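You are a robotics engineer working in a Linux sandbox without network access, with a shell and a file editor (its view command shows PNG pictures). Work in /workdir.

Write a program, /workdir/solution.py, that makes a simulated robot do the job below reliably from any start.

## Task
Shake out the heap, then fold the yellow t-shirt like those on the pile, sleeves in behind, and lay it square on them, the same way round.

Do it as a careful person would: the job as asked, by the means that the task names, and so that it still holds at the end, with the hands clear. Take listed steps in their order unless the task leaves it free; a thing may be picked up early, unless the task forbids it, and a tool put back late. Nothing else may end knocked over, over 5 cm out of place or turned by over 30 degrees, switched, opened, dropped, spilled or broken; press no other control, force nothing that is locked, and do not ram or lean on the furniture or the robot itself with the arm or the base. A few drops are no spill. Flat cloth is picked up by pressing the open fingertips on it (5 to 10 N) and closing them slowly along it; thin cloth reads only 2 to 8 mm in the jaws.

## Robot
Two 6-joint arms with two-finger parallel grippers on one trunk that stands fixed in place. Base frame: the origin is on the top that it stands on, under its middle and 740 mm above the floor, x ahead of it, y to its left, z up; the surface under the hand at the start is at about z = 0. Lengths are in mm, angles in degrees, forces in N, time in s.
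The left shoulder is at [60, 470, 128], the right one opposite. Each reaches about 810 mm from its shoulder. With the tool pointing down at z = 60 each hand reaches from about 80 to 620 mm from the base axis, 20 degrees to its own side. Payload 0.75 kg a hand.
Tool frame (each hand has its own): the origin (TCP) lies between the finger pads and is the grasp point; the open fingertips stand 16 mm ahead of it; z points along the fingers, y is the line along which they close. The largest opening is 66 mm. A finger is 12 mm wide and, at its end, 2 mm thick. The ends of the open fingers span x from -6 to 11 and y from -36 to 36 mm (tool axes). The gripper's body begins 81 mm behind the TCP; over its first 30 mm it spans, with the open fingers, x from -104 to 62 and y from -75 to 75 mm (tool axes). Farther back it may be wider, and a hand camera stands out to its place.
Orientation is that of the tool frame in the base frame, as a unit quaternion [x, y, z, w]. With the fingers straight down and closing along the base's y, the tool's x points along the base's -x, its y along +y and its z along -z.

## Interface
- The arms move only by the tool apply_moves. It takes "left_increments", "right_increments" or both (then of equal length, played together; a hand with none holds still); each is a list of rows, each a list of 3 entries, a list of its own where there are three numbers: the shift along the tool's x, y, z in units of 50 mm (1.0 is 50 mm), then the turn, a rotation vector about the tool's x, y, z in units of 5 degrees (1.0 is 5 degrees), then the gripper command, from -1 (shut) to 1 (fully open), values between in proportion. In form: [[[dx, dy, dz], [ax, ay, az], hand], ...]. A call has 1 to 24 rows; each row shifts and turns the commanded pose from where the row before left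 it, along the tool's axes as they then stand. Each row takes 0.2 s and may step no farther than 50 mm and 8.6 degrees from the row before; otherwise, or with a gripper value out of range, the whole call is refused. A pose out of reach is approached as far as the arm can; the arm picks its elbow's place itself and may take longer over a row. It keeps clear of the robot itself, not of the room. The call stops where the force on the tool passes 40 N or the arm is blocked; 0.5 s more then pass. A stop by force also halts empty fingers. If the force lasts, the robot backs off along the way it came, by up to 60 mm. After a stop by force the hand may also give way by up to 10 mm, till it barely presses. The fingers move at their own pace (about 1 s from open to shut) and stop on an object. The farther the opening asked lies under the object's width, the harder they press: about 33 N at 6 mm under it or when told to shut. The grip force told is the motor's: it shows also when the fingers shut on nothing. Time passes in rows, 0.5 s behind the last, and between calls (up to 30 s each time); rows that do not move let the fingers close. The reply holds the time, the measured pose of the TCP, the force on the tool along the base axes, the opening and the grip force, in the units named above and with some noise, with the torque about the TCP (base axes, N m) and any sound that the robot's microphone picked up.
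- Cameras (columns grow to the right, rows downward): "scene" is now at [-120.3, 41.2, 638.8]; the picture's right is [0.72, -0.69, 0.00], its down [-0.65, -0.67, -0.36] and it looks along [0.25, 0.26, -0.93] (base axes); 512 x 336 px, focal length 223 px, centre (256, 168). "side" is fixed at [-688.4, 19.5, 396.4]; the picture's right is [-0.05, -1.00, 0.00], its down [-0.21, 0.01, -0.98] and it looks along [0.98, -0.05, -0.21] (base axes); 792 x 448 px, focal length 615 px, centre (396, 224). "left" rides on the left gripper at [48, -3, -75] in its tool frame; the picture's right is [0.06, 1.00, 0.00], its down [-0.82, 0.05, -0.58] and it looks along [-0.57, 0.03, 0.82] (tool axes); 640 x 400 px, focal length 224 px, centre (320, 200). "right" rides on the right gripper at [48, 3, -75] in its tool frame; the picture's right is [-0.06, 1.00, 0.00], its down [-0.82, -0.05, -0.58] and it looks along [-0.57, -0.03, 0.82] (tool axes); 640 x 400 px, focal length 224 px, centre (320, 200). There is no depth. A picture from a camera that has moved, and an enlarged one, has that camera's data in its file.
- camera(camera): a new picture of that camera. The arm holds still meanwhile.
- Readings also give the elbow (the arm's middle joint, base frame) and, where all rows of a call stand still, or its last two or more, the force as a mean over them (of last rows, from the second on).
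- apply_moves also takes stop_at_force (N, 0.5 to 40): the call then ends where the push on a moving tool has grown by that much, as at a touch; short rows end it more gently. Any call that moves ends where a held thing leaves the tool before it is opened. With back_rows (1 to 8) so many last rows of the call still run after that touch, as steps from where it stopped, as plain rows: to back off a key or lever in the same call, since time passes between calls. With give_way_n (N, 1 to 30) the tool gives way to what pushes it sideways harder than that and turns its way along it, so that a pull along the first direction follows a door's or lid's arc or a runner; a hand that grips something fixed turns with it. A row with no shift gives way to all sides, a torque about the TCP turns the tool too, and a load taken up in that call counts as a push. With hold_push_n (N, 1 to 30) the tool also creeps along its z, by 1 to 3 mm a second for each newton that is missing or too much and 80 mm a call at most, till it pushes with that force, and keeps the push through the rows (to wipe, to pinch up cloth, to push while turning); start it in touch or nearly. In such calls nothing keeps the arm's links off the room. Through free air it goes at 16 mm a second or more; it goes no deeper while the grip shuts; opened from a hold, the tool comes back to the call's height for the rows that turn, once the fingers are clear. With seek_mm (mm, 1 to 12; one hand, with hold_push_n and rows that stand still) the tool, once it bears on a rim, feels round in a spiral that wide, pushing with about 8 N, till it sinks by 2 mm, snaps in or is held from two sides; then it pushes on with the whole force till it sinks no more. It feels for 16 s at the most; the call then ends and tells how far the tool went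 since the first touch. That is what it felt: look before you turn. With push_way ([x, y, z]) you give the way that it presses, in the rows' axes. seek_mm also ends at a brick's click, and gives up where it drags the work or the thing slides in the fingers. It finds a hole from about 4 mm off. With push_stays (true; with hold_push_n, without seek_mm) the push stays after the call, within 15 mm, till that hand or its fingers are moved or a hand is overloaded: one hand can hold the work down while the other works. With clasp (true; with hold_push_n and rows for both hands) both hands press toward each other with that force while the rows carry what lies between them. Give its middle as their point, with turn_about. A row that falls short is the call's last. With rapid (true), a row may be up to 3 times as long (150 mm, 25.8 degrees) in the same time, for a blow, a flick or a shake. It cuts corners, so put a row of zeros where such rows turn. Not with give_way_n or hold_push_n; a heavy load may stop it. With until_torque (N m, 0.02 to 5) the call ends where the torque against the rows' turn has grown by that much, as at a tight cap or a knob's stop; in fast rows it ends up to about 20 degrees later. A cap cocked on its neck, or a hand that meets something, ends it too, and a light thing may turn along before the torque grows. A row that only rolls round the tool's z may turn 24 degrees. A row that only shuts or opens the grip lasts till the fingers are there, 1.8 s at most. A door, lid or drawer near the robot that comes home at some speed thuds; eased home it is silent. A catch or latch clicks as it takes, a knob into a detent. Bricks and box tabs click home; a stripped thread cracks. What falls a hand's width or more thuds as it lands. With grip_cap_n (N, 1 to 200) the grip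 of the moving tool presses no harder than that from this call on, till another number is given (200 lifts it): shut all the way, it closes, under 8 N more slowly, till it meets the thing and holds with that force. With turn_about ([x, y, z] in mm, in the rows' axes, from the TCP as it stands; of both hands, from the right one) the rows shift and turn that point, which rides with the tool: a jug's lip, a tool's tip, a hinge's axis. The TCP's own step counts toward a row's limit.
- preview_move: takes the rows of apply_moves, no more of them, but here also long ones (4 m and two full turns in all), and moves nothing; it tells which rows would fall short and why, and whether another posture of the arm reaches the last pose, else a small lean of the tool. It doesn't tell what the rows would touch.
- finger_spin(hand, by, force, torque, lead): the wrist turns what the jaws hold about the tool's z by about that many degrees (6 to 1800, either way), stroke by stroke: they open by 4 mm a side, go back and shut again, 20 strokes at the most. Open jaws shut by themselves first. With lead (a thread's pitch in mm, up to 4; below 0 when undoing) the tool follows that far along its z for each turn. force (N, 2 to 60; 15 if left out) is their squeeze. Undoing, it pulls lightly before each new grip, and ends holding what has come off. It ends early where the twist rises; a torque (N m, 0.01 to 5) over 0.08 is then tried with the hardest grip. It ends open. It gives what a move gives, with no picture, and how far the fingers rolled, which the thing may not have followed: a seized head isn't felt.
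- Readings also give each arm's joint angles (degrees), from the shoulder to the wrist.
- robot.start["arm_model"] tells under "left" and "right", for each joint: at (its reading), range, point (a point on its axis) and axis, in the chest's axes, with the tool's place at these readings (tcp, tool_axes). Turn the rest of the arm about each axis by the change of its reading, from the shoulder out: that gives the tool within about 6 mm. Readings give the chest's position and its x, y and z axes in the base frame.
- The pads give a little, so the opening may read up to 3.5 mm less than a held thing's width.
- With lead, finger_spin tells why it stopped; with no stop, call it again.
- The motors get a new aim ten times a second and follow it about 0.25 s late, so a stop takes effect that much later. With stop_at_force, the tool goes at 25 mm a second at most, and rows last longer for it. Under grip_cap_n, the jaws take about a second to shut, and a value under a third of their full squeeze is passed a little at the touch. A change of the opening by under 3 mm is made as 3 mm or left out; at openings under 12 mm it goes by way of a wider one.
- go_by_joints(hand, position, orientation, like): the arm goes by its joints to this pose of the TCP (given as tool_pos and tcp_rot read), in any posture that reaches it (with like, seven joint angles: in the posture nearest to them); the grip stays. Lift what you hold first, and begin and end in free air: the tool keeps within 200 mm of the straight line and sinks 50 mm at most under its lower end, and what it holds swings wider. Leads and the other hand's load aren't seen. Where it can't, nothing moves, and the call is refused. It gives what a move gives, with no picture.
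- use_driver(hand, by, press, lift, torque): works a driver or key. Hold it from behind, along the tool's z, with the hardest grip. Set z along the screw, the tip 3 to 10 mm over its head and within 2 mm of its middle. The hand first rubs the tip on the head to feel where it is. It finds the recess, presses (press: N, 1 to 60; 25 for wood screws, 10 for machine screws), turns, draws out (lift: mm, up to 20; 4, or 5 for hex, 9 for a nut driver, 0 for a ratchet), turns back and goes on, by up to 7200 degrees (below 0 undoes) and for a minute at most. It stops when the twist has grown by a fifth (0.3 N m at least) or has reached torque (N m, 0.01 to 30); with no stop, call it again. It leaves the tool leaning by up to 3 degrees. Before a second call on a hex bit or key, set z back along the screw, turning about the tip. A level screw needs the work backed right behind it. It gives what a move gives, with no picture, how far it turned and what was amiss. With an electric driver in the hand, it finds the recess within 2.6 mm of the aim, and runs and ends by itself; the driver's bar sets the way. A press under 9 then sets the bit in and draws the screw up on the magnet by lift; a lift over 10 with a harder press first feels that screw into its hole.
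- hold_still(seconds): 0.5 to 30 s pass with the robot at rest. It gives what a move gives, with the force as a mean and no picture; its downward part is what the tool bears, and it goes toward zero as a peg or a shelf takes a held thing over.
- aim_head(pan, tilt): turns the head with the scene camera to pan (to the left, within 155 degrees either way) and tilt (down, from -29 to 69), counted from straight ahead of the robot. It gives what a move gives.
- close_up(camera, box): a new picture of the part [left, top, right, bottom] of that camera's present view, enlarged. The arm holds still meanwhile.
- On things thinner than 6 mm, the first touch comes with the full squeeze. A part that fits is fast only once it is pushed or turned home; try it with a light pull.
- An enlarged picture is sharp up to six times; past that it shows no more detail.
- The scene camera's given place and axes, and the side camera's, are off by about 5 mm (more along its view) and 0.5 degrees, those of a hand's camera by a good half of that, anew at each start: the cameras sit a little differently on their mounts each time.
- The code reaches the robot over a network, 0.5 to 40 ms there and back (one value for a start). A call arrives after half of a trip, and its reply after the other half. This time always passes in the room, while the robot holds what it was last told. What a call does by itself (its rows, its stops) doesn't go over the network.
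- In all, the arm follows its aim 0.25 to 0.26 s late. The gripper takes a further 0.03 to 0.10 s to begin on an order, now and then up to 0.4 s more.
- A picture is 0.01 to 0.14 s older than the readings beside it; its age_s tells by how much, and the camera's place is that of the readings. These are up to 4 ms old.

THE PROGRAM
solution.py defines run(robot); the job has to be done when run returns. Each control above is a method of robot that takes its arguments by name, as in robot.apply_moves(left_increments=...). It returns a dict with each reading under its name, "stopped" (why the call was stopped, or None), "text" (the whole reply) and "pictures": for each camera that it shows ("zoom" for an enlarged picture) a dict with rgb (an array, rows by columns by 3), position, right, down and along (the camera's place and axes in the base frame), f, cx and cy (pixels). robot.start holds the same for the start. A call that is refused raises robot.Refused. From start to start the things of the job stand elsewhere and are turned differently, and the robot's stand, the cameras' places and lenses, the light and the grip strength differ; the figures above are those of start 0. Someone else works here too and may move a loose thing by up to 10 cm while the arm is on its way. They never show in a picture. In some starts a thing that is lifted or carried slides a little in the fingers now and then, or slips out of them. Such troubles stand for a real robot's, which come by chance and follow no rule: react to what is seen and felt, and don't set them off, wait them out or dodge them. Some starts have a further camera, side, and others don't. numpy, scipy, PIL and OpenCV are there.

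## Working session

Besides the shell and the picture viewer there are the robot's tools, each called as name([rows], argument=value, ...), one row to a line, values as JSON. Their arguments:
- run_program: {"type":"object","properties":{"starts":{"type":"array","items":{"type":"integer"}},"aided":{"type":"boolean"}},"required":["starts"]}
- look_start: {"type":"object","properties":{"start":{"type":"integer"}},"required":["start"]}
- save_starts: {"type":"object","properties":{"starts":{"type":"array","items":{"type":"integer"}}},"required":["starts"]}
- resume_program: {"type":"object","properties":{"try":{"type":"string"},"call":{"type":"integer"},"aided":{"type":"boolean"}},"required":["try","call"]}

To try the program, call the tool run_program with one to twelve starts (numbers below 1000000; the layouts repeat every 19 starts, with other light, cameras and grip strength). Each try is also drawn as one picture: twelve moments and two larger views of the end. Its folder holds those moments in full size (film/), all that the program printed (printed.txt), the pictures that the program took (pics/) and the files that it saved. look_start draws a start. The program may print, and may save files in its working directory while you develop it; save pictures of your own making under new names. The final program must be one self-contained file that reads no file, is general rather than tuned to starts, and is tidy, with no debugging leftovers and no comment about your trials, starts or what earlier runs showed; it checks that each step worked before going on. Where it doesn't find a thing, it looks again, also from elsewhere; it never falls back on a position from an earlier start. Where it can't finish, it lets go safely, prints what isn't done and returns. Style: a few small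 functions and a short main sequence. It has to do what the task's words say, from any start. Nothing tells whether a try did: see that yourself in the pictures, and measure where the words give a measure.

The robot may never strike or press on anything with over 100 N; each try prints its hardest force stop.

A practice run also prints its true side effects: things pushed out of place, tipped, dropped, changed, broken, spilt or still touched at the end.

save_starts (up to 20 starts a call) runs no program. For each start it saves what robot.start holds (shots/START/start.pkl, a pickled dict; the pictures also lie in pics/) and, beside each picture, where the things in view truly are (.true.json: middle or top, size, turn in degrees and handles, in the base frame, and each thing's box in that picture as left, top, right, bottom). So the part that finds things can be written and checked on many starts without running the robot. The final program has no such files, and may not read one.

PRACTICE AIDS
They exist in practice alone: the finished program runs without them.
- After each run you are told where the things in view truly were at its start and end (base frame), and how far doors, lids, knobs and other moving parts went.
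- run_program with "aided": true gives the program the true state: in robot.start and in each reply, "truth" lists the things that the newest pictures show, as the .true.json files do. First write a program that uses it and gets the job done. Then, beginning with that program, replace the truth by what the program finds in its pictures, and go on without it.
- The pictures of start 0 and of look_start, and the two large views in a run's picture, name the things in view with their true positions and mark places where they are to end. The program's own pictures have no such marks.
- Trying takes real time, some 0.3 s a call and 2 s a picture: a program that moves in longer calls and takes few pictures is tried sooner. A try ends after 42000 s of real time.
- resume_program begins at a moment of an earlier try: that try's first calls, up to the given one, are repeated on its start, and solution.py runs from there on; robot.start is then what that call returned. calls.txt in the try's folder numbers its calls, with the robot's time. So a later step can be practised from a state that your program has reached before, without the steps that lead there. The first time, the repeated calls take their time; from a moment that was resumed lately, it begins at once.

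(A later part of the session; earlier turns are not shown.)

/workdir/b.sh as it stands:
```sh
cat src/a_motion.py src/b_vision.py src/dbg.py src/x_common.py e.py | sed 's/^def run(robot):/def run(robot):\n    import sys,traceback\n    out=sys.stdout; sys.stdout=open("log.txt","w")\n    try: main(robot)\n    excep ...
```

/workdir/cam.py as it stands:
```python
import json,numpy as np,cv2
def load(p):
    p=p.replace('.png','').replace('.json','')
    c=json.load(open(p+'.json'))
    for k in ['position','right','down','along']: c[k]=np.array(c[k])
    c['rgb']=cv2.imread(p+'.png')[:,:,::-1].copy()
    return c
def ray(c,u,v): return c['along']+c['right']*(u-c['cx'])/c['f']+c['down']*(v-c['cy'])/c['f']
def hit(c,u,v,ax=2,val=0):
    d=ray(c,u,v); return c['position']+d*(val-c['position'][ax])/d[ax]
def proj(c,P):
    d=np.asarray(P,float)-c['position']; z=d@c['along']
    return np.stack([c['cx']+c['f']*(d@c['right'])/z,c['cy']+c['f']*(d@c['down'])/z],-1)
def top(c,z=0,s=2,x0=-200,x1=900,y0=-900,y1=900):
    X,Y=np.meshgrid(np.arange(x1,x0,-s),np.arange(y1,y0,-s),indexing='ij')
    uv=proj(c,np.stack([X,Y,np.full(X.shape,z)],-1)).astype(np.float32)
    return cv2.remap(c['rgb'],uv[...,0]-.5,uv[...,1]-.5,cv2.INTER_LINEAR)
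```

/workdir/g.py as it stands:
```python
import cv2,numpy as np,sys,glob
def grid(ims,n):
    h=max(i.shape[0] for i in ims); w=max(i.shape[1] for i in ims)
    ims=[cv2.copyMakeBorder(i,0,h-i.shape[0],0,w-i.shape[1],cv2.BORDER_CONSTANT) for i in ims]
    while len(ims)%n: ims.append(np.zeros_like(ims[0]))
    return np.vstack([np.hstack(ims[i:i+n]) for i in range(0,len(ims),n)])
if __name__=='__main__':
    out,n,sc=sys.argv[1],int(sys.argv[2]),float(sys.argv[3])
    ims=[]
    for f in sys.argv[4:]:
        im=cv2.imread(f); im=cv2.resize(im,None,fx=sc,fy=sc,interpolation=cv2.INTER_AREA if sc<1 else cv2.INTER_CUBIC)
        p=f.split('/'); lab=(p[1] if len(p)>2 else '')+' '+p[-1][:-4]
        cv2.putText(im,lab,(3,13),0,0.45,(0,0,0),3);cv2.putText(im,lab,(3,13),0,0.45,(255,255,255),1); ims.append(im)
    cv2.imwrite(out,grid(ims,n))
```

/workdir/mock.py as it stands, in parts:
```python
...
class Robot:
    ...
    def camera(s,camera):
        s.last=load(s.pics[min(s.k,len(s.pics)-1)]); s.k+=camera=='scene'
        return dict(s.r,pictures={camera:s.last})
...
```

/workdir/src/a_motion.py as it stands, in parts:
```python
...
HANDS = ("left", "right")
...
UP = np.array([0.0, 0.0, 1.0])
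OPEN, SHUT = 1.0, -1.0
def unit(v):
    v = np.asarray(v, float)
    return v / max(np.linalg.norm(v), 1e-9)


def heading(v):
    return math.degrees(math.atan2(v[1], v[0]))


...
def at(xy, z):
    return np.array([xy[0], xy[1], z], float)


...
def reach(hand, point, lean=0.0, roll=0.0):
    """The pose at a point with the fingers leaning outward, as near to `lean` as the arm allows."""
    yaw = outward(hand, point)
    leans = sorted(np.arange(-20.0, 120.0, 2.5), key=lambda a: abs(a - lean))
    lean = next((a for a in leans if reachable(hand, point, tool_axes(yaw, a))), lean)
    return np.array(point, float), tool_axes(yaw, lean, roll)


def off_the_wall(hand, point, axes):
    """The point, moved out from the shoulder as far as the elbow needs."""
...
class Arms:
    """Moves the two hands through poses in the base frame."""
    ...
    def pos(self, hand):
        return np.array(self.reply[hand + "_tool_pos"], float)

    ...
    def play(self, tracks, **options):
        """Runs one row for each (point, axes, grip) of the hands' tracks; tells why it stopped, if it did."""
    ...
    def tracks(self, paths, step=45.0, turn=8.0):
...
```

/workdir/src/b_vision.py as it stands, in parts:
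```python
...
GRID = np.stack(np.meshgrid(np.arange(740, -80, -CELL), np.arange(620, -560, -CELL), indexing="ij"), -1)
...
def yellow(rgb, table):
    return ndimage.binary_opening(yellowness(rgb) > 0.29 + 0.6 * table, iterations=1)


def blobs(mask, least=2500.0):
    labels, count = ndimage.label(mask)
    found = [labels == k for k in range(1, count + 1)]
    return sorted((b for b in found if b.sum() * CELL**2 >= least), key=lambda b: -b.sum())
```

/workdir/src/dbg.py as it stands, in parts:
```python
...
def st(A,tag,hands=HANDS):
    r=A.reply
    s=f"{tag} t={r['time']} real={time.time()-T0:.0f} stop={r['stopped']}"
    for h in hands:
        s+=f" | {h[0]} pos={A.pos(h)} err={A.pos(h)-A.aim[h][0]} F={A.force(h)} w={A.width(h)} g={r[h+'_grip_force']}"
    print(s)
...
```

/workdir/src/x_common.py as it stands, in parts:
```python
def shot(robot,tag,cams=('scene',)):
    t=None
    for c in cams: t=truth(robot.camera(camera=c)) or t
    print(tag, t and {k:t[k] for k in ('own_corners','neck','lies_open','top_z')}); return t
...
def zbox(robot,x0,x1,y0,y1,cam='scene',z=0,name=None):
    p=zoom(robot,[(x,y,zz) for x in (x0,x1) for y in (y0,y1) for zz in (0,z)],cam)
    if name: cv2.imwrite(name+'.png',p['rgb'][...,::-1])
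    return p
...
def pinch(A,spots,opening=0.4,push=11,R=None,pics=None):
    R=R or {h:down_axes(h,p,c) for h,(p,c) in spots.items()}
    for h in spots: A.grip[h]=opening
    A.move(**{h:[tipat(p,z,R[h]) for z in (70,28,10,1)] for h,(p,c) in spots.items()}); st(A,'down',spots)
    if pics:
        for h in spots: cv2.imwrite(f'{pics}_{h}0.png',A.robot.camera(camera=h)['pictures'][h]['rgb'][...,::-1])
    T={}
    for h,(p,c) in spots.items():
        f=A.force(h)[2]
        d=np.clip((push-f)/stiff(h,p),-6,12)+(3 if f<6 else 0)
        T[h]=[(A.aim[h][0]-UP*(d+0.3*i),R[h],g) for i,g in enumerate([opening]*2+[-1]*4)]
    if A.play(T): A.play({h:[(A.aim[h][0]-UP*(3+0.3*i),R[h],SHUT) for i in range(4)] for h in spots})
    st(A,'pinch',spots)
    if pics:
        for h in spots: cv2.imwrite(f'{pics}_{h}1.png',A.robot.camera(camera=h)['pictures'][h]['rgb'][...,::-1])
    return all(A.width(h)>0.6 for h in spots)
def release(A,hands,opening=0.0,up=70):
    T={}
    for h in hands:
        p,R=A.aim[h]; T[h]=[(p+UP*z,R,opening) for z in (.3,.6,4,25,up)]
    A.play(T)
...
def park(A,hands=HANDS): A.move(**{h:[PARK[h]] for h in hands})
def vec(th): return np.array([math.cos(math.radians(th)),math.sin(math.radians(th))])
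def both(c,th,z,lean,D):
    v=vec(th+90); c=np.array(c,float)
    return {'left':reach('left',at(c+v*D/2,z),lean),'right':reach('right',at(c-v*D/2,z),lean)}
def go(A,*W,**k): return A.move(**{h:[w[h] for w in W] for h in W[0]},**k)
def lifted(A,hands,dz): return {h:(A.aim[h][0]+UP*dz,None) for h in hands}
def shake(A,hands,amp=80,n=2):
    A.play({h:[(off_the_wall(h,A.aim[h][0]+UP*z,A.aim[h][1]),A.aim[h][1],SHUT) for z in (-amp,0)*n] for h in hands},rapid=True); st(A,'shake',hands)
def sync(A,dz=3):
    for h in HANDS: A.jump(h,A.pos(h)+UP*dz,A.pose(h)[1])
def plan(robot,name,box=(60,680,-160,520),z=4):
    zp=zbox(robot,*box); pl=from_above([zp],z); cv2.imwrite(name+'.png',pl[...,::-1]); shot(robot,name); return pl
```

View /workdir/v/a.png

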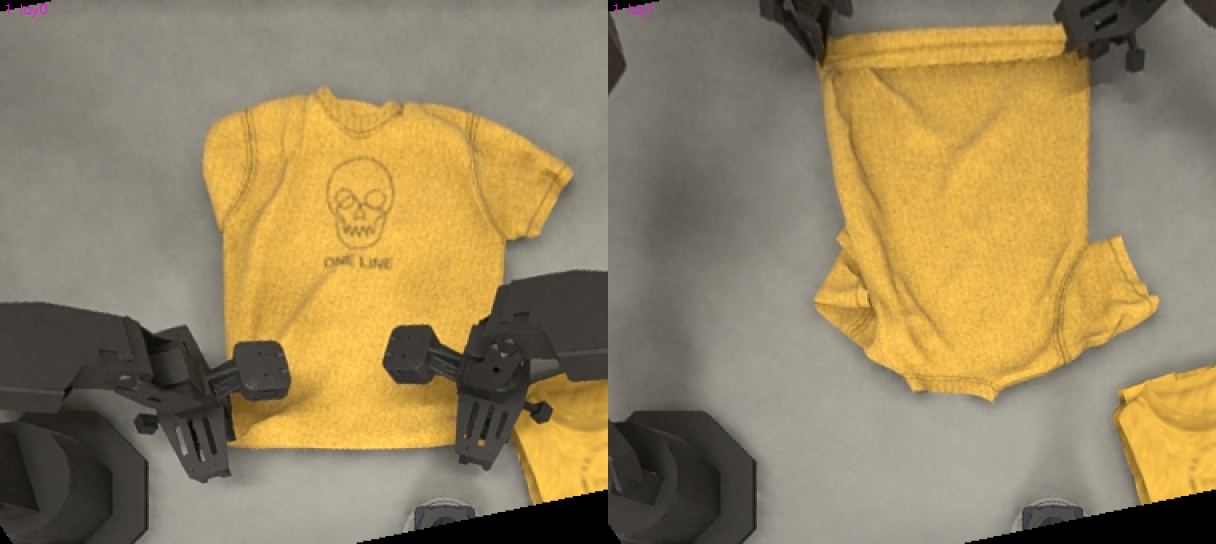

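View /workdir/v/b.png

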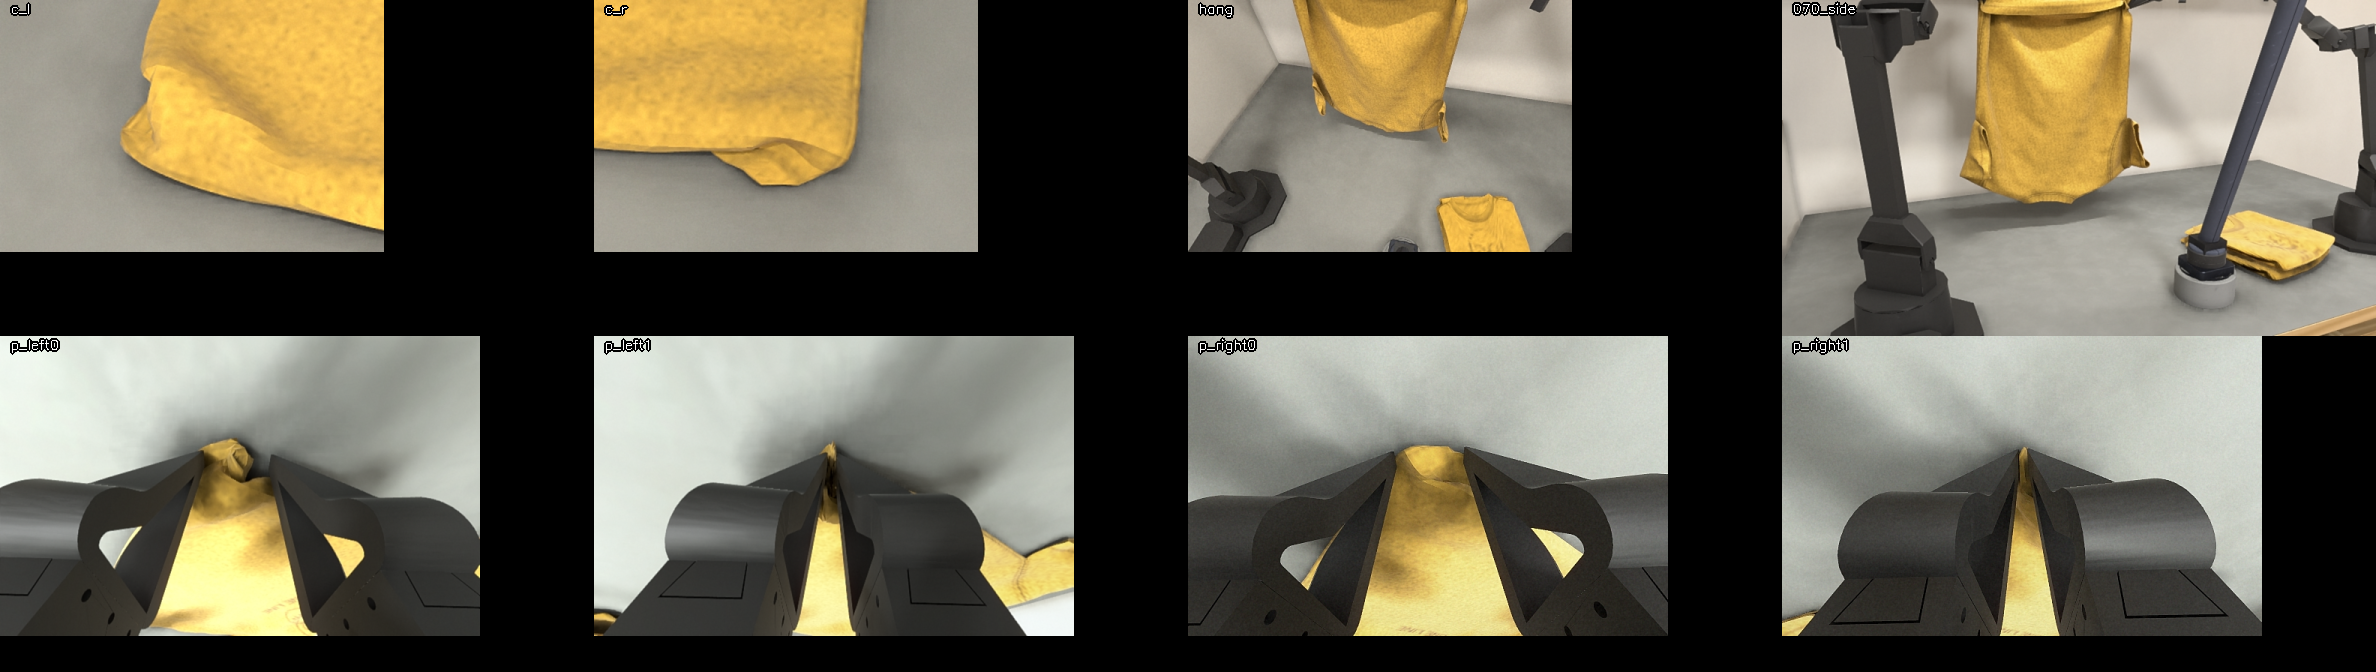

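```bash
cd /workdir
ls runs/002_start0/pics runs/003_start0/pics | grep png | tr '\n' ' '; python3 - <<'EOF'
import glob,json
for f in sorted(glob.glob('/workdir/runs/00[2-4]*/pics/*.json')):
    if 'true' in f: continue
    c=json.load(open(f))
    if c['along'][2]>-0.5 and 'side' not in f and c['position'][0]>-400: print(f,c['position'],c['along'])
EOF
```

```text
000_left.png 000_right.png 000_scene.png 000_side.png 002_scene.png 003_zoom.png 004_zoom.png 005_zoom.png 007_scene.png 009_scene.png 000_left.png 000_right.png 000_scene.png 000_side.png 007_left.png 009_left.png 010_side.png 014_scene.png 015_side.png 016_left.png /workdir/runs/002_start0/pics/007_scene.json [-63.5, 0.1, 725.2] [0.9847, 0.0011, -0.1745]
/workdir/runs/003_start0/pics/016_left.json [233.1, 162.6, 562.8] [0.4761, -0.7771, 0.4116]
/workdir/runs/004_start0/pics/006_right.json [284.4, -324.6, 217.5] [0.5226, 0.8319, -0.1865]
/workdir/runs/004_start0/pics/009_right.json [284.3, -324.6, 217.6] [0.5227, 0.8319, -0.1861]
/workdir/runs/004_start0/pics/012_right.json [284.1, -324.5, 217.7] [0.5228, 0.832, -0.1855]
/workdir/runs/004_start1/pics/006_right.json [284.9, -323.6, 218.2] [0.5243, 0.831, -0.1861]
/workdir/runs/004_start1/pics/009_right.json [284.8, -323.6, 218.2] [0.5242, 0.8311, -0.1859]
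/workdir/runs/004_start1/pics/012_right.json [284.6, -323.7, 218.2] [0.5242, 0.8312, -0.1856]
/workdir/runs/004_start11/pics/006_right.json [286.2, -324.6, 218.7] [0.5241, 0.8311, -0.186]
/workdir/runs/004_start11/pics/009_right.json [286.1, -324.6, 218.6] [0.5241, 0.8311, -0.1859]
/workdir/runs/004_start11/pics/012_right.json [286.0, -324.6, 218.6] [0.5241, 0.8311, -0.1856]
/workdir/runs/004_start4/pics/006_right.json [284.5, -324.4, 217.7] [0.5248, 0.831, -0.1849]
/workdir/runs/004_start4/pics/009_right.json [284.4, -324.4, 217.7] [0.5248, 0.831, -0.1846]
/workdir/runs/004_start4/pics/012_right.json [284.3, -324.4, 217.8] [0.5249, 0.8311, -0.1841]
```

```bash
cd /workdir && python3 g.py v/b.png 3 0.9 runs/002_start0/pics/007_scene.png runs/003_start0/pics/016_left.png runs/004_start{0,1,11,4}/pics/006_right.png
```

```text
(no output)
```

View /workdir/v/b.png

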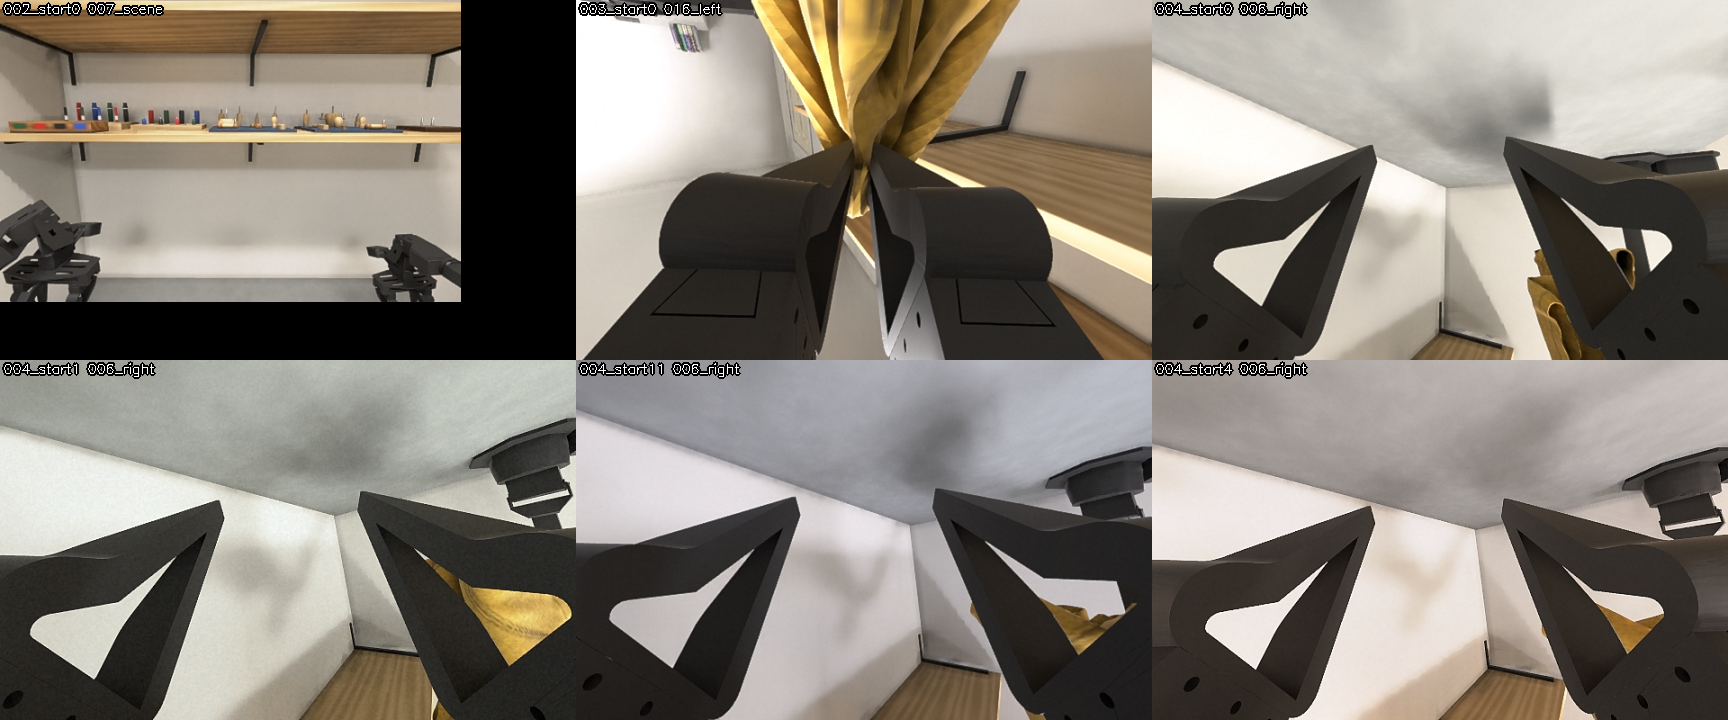

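```bash
cd /workdir && python3 - <<'EOF'
s=open('src/x_common.py').read()
s=s.replace("T[h]=[(A.aim[h][0]-UP*(d+0.3*i),R[h],g) for i,g in enumerate([opening]*2+[-1]*4)]","T[h]=[(A.aim[h][0]-UP*(d+i),R[h],g) for i,g in ((0,opening),(1,-1),(2,-1),(3,-1),(2,-1))]")
s=s.replace("A.aim[h][0]-UP*(3+0.3*i)","A.aim[h][0]-UP*(3+i)")
s=s.replace("for z in (.3,.6,4,25,up)","for z in (1,2,3,6,25,up)")
open('src/x_common.py','w').write(s)
EOF
cat >> src/x_common.py <<'EOF'
def corner(P,d,inset=20):
    k=P[np.argmax(P@d)]
    near=P[np.linalg.norm(P-k,axis=1)<50]; inw=unit(near.mean(0)-k)
    return k+inw*inset,heading(inw)+90
def pile_of(robot):
    t=[t for t in robot.camera(camera='scene')['truth'] if t['name'].startswith('folded') and t['centre'][2]>25][0]
    return np.array(t['centre'][:2]),t['yaw']+90
def cloth(robot,name,**k):
    pl=plan(robot,name,**k); c,a=pile_of(robot)
    pile=(abs((GRID-c-[18,-8])@vec(a))<150)&(abs((GRID-c-[18,-8])@vec(a+90))<135)
    return GRID[blobs(yellow(pl,0.1)&~pile)[0]]
def line(c,th,z,D,lean=15):
    """left hand at the +th end"""
    v=vec(th); c=np.array(c,float)
    return {'left':reach('left',at(c+v*D/2,z),lean),'right':reach('right',at(c-v*D/2,z),lean)}
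def tips(W): return {h:(p-R[:,2]*8,R) for h,(p,R) in W.items()}
EOF
cat > e.py <<'EOF'
def run(robot):
    A=Arms(robot); sync(A)
    D=495
    go(A,both((140,90),-10,450,15,D),both((520,150),0,50,15,D),both((600,150),0,40,15,D)); st(A,'laid')
    P=cloth(robot,'lay0'); P=P[P[:,0]<400]
    release(A,HANDS,0.2)
    spots={'left':corner(P,vec(135),14),'right':corner(P,vec(-135),14)}; print(spots)
    pinch(A,spots,opening=0.2,pics='p')
    D=np.linalg.norm(A.pos('left')-A.pos('right'))+8; print('D',D)
    go(A,lifted(A,HANDS,60),both((200,110),0,535,40,D)); st(A,'HH')
    shake(A,HANDS,60,1); shot(robot,'  true',('side',))
    go(A,both((120,110),0,530,25,D),both((560,130),0,50,0,D),both((620,130),0,28,0,D)); st(A,'laid')
    plan(robot,'lay1')
    go(A,both((400,120),0,330,30,D),both((190,110),0,535,45,D)); st(A,'up')
    W=[both((x,110),0,z,l,D) for x,z,l in ((285,530,55),(380,520,65),(395,460,60),(405,380,50),(405,300,40))]
    T={h:[(off_the_wall(h,*w[h]),w[h][1],SHUT) for w in W] for h in HANDS}
    keep=dict(A.aim); A.aim={h:T[h][-1][:2] for h in HANDS}
    W=[both((160,125),0,50,0,D),both((100,125),0,26,0,D)]
    T2=A.tracks({h:[w[h] for w in W] for h in HANDS}); A.aim=keep
    A.play({h:T[h]+T2[h] for h in HANDS},rapid=True); st(A,'flung')
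    release(A,HANDS); park(A)
    P=cloth(robot,'lay2')
    for x in (60,340):
        for y in (-160,120): zbox(robot,x,x+300,y,y+310)
    top=P[abs(P[:,1]-20)<6][:,0].max(); hem=P[abs(P[:,1]-20)<6][:,0].min(); print('top',top,'hem',hem)
    pinch(A,{'left':((top-14,20),90),'right':((hem+14,20),90)},opening=0.2,pics='q')
    D=top-hem-28+6
    go(A,lifted(A,HANDS,60),line((350,110),0,430,D)); st(A,'side hang')
    shake(A,HANDS,50,1); shot(robot,'  true',('side','scene'))
    go(A,line((350,-20),0,400,D),line((350,215),0,225,D)); st(A,'U1');  shot(robot,'  true',('side','scene'))
    go(A,tips(line((350,130),0,190,D)),tips(line((350,40),0,80,D)),tips(line((350,10),0,22,D))); st(A,'U2')
    plan(robot,'lay3')
    release(A,HANDS,-0.3); park(A)
    plan(robot,'lay4'); shot(robot,'  true',('side',))
EOF
sh b.sh && timeout 100 python3 mock.py runs/007_start1/pics/042_scene.png; cut -c1-200 log.txt | grep -v true
```

```text
ionError: ([-1.0257038685607995, 0.16643778798816175, -0.15230111562482793], [0.01455430873296371, -0.020136324988873945, -0.33334847493928693], 0.0)

laid t=6.4 real=0 stop=None | l pos=[600.  397.5  40. ] err=[0. 0. 0.] F=[-0.5 -0.1  0. ] w=66.0 g=0.1 | r pos=[600.  -97.5  40. ] err=[-0.  0. -0.] F=[-0.6  0.5  0.6] w=66.0 g=0.2
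lay0 {'own_corners': [[56.0, 166.0, 3.0], [141.0, 183.0, 20.0], [145.0, 61.0, 1.0], [75.0, 239.0, 1.0]], 'neck': [221.0, 114.0, 3.0], 'lies_open': 0.17, 'top_z': 132.0}
  !! right [600.  -97.5  65. ] None
  !! right [600.  -97.5 110. ] None
{'left': (array([261.3, 297.6]), 41.85823379514276), 'right': (array([268.8, -19.7]), 151.14795341365192)}
down t=10.8 real=1 stop=None | l pos=[261.3 297.6  17. ] err=[0. 0. 0.] F=[-0.5 -0.1  0. ] w=39.6 g=0.1 | r pos=[268.8 -19.7  17. ] err=[-0.  0. -0.] F=[-0.6  0.5  0.6] w=39.6 g=0.2
pinch t=12.3 real=1 stop=None | l pos=[261.3 297.6   5.1] err=[0. 0. 0.] F=[-0.5 -0.1  0. ] w=3 g=0.1 | r pos=[268.8 -19.7   2.5] err=[-0.  0. -0.] F=[-0.6  0.5  0.6] w=3 g=0.2
D 325.40801106892525
HH t=15.8 real=1 stop=None | l pos=[220.8 243.3 535. ] err=[0. 0. 0.] F=[-0.5 -0.1  0. ] w=3 g=0.1 | r pos=[200.  -52.7 535. ] err=[-0.  0.  0.] F=[-0.6  0.5  0.6] w=3 g=0.2
shake t=16.7 real=1 stop=None | l pos=[220.8 243.3 535. ] err=[0. 0. 0.] F=[-0.5 -0.1  0. ] w=3 g=0.1 | r pos=[200.  -52.7 535. ] err=[-0.  0.  0.] F=[-0.6  0.5  0.6] w=3 g=0.2
  !! left [120.  272.7 530. ] [-73.1  -9.8  32.2  -0.  132.6   0. ]
laid t=21.6 real=1 stop=None | l pos=[620.  292.7  28. ] err=[ 0. -0.  0.] F=[-0.5 -0.1  0. ] w=3 g=0.1 | r pos=[620.  -32.7  28. ] err=[-0.  0.  0.] F=[-0.6  0.5  0.6] w=3 g=0.2
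lay1 {'own_corners': [[56.0, 166.0, 3.0], [141.0, 183.0, 20.0], [145.0, 61.0, 1.0], [75.0, 239.0, 1.0]], 'neck': [221.0, 114.0, 3.0], 'lies_open': 0.17, 'top_z': 132.0}
up t=25.3 real=1 stop=None | l pos=[229.6 212.6 535. ] err=[ 0. -0.  0.] F=[-0.5 -0.1  0. ] w=3 g=0.1 | r pos=[190.  -52.7 535. ] err=[-0. -0.  0.] F=[-0.6  0.5  0.6] w=3 g=0.2
flung t=29.2 real=2 stop=None | l pos=[100.  287.7  26. ] err=[ 0. -0. -0.] F=[-0.5 -0.1  0. ] w=3 g=0.1 | r pos=[100.  -37.7  26. ] err=[-0. -0. -0.] F=[-0.6  0.5  0.6] w=3 g=0.2
  !! left [100.  287.7  32. ] [-77.6 -14.5 146.9   0.   52.6   0. ]
  !! left [100.  287.7  51. ] [-77.6 -17.8 145.    0.   57.7   0. ]
  !! left [100.  287.7  96. ] [-77.6 -23.6 139.6   0.   69.    0. ]
Traceback (most recent call last):
  File "/workdir/solution.py", line 295, in run
    try: main(robot)
         ~~~~^^^^^^^
  File "/workdir/solution.py", line 318, in main
    release(A,HANDS); park(A)
                      ~~~~^^^
  File "/workdir/solution.py", line 263, in park
    def park(A,hands=HANDS): A.move(**{h:[PARK[h]] for h in hands})
                             ~~~~~~^^^^^^^^^^^^^^^^^^^^^^^^^^^^^^^^
  File "/workdir/solution.py", line 141, in move
    return self.play(self.tracks(paths, step, turn))
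           ~~~~~~~~~^^^^^^^^^^^^^^^^^^^^^^^^^^^^^^^^
  File "/workdir/solution.py", line 132, in play
    self.reply = self.robot.apply_moves(**rows, **options)
                 ~~~~~~~~~~~~~~~~~~~~~~^^^^^^^^^^^^^^^^^^^
  File "/workdir/mock.py", line 18, in apply_moves
    assert np.linalg.norm(d)<=m and np.linalg.norm(a)*5<=8.6*m and -1<=g<=1,(d,a,g)
           ^^^^^^^^^^^^^^^^^^^^^^^^^^^^^^^^^^^^^^^^^^^^^^^^^^^^^^^^^^^^^^^^
AssertionError: ([-1.0257038685607995, 0.16643778798816175, -0.15230111562482793], [0.01455430873296371, -0.020136324988873945, -0.33334847493928693], 0.0)
```

```bash
cd /workdir && python3 -c "
import pickle
s=pickle.load(open('shots/0/start.pkl','rb'))
import pprint; pprint.pprint(s['arm_model']['left'],width=200); print(s.keys())"; python3 g.py v/b.png 2 1.3 runs/008_start1/pics/*_side.png
```

```text
{'at': [35.4, -15.64, 0.0, 81.19, -0.01, 114.85, 35.35],
 'axis': [[0.0, 0.0, -1.0], [0.5793, 0.8151, 0.0], [0.0, 0.0, 0.0], [0.5793, 0.8151, 0.0], [-0.742, 0.5274, -0.414], [0.5792, 0.8152, 0.0002], [0.0055, -0.0042, 1.0]],
 'point': [[60.0, 470.0, -48.0], [60.0, 470.0, 0.0], [60.0, 470.0, 0.0], [40.8, 483.6, 305.0], [189.2, 378.2, 387.8], [263.4, 325.4, 429.2], [262.8, 325.9, 324.4]],
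 'range': [[-175.0, 175.0], [-104.0, 70.0], [0.0, 0.0], [2.0, 178.0], [-175.0, 175.0], [-105.0, 126.0], [-175.0, 175.0]],
 'slides': [False, False, False, False, False, False, False],
 'tcp': [262.4, 326.3, 229.4],
 'tool_axes': [[-1.0, 0.0, 0.0047], [0.0, 1.0, 0.0042], [-0.0047, 0.0042, -1.0]]}
dict_keys(['stopped', 'text', 'time', 'left_tool_pos', 'left_tcp_rot', 'left_wrist_force', 'left_wrist_torque', 'left_width', 'left_grip_force', 'left_joint angles', 'left_elbow', 'right_tool_pos', 'right_tcp_rot', 'right_wrist_force', 'right_wrist_torque', 'right_width', 'right_grip_force', 'right_joint angles', 'right_elbow', 'chest position', 'chest axes', 'head pan, tilt', 'pictures', 'arm_model'])
```

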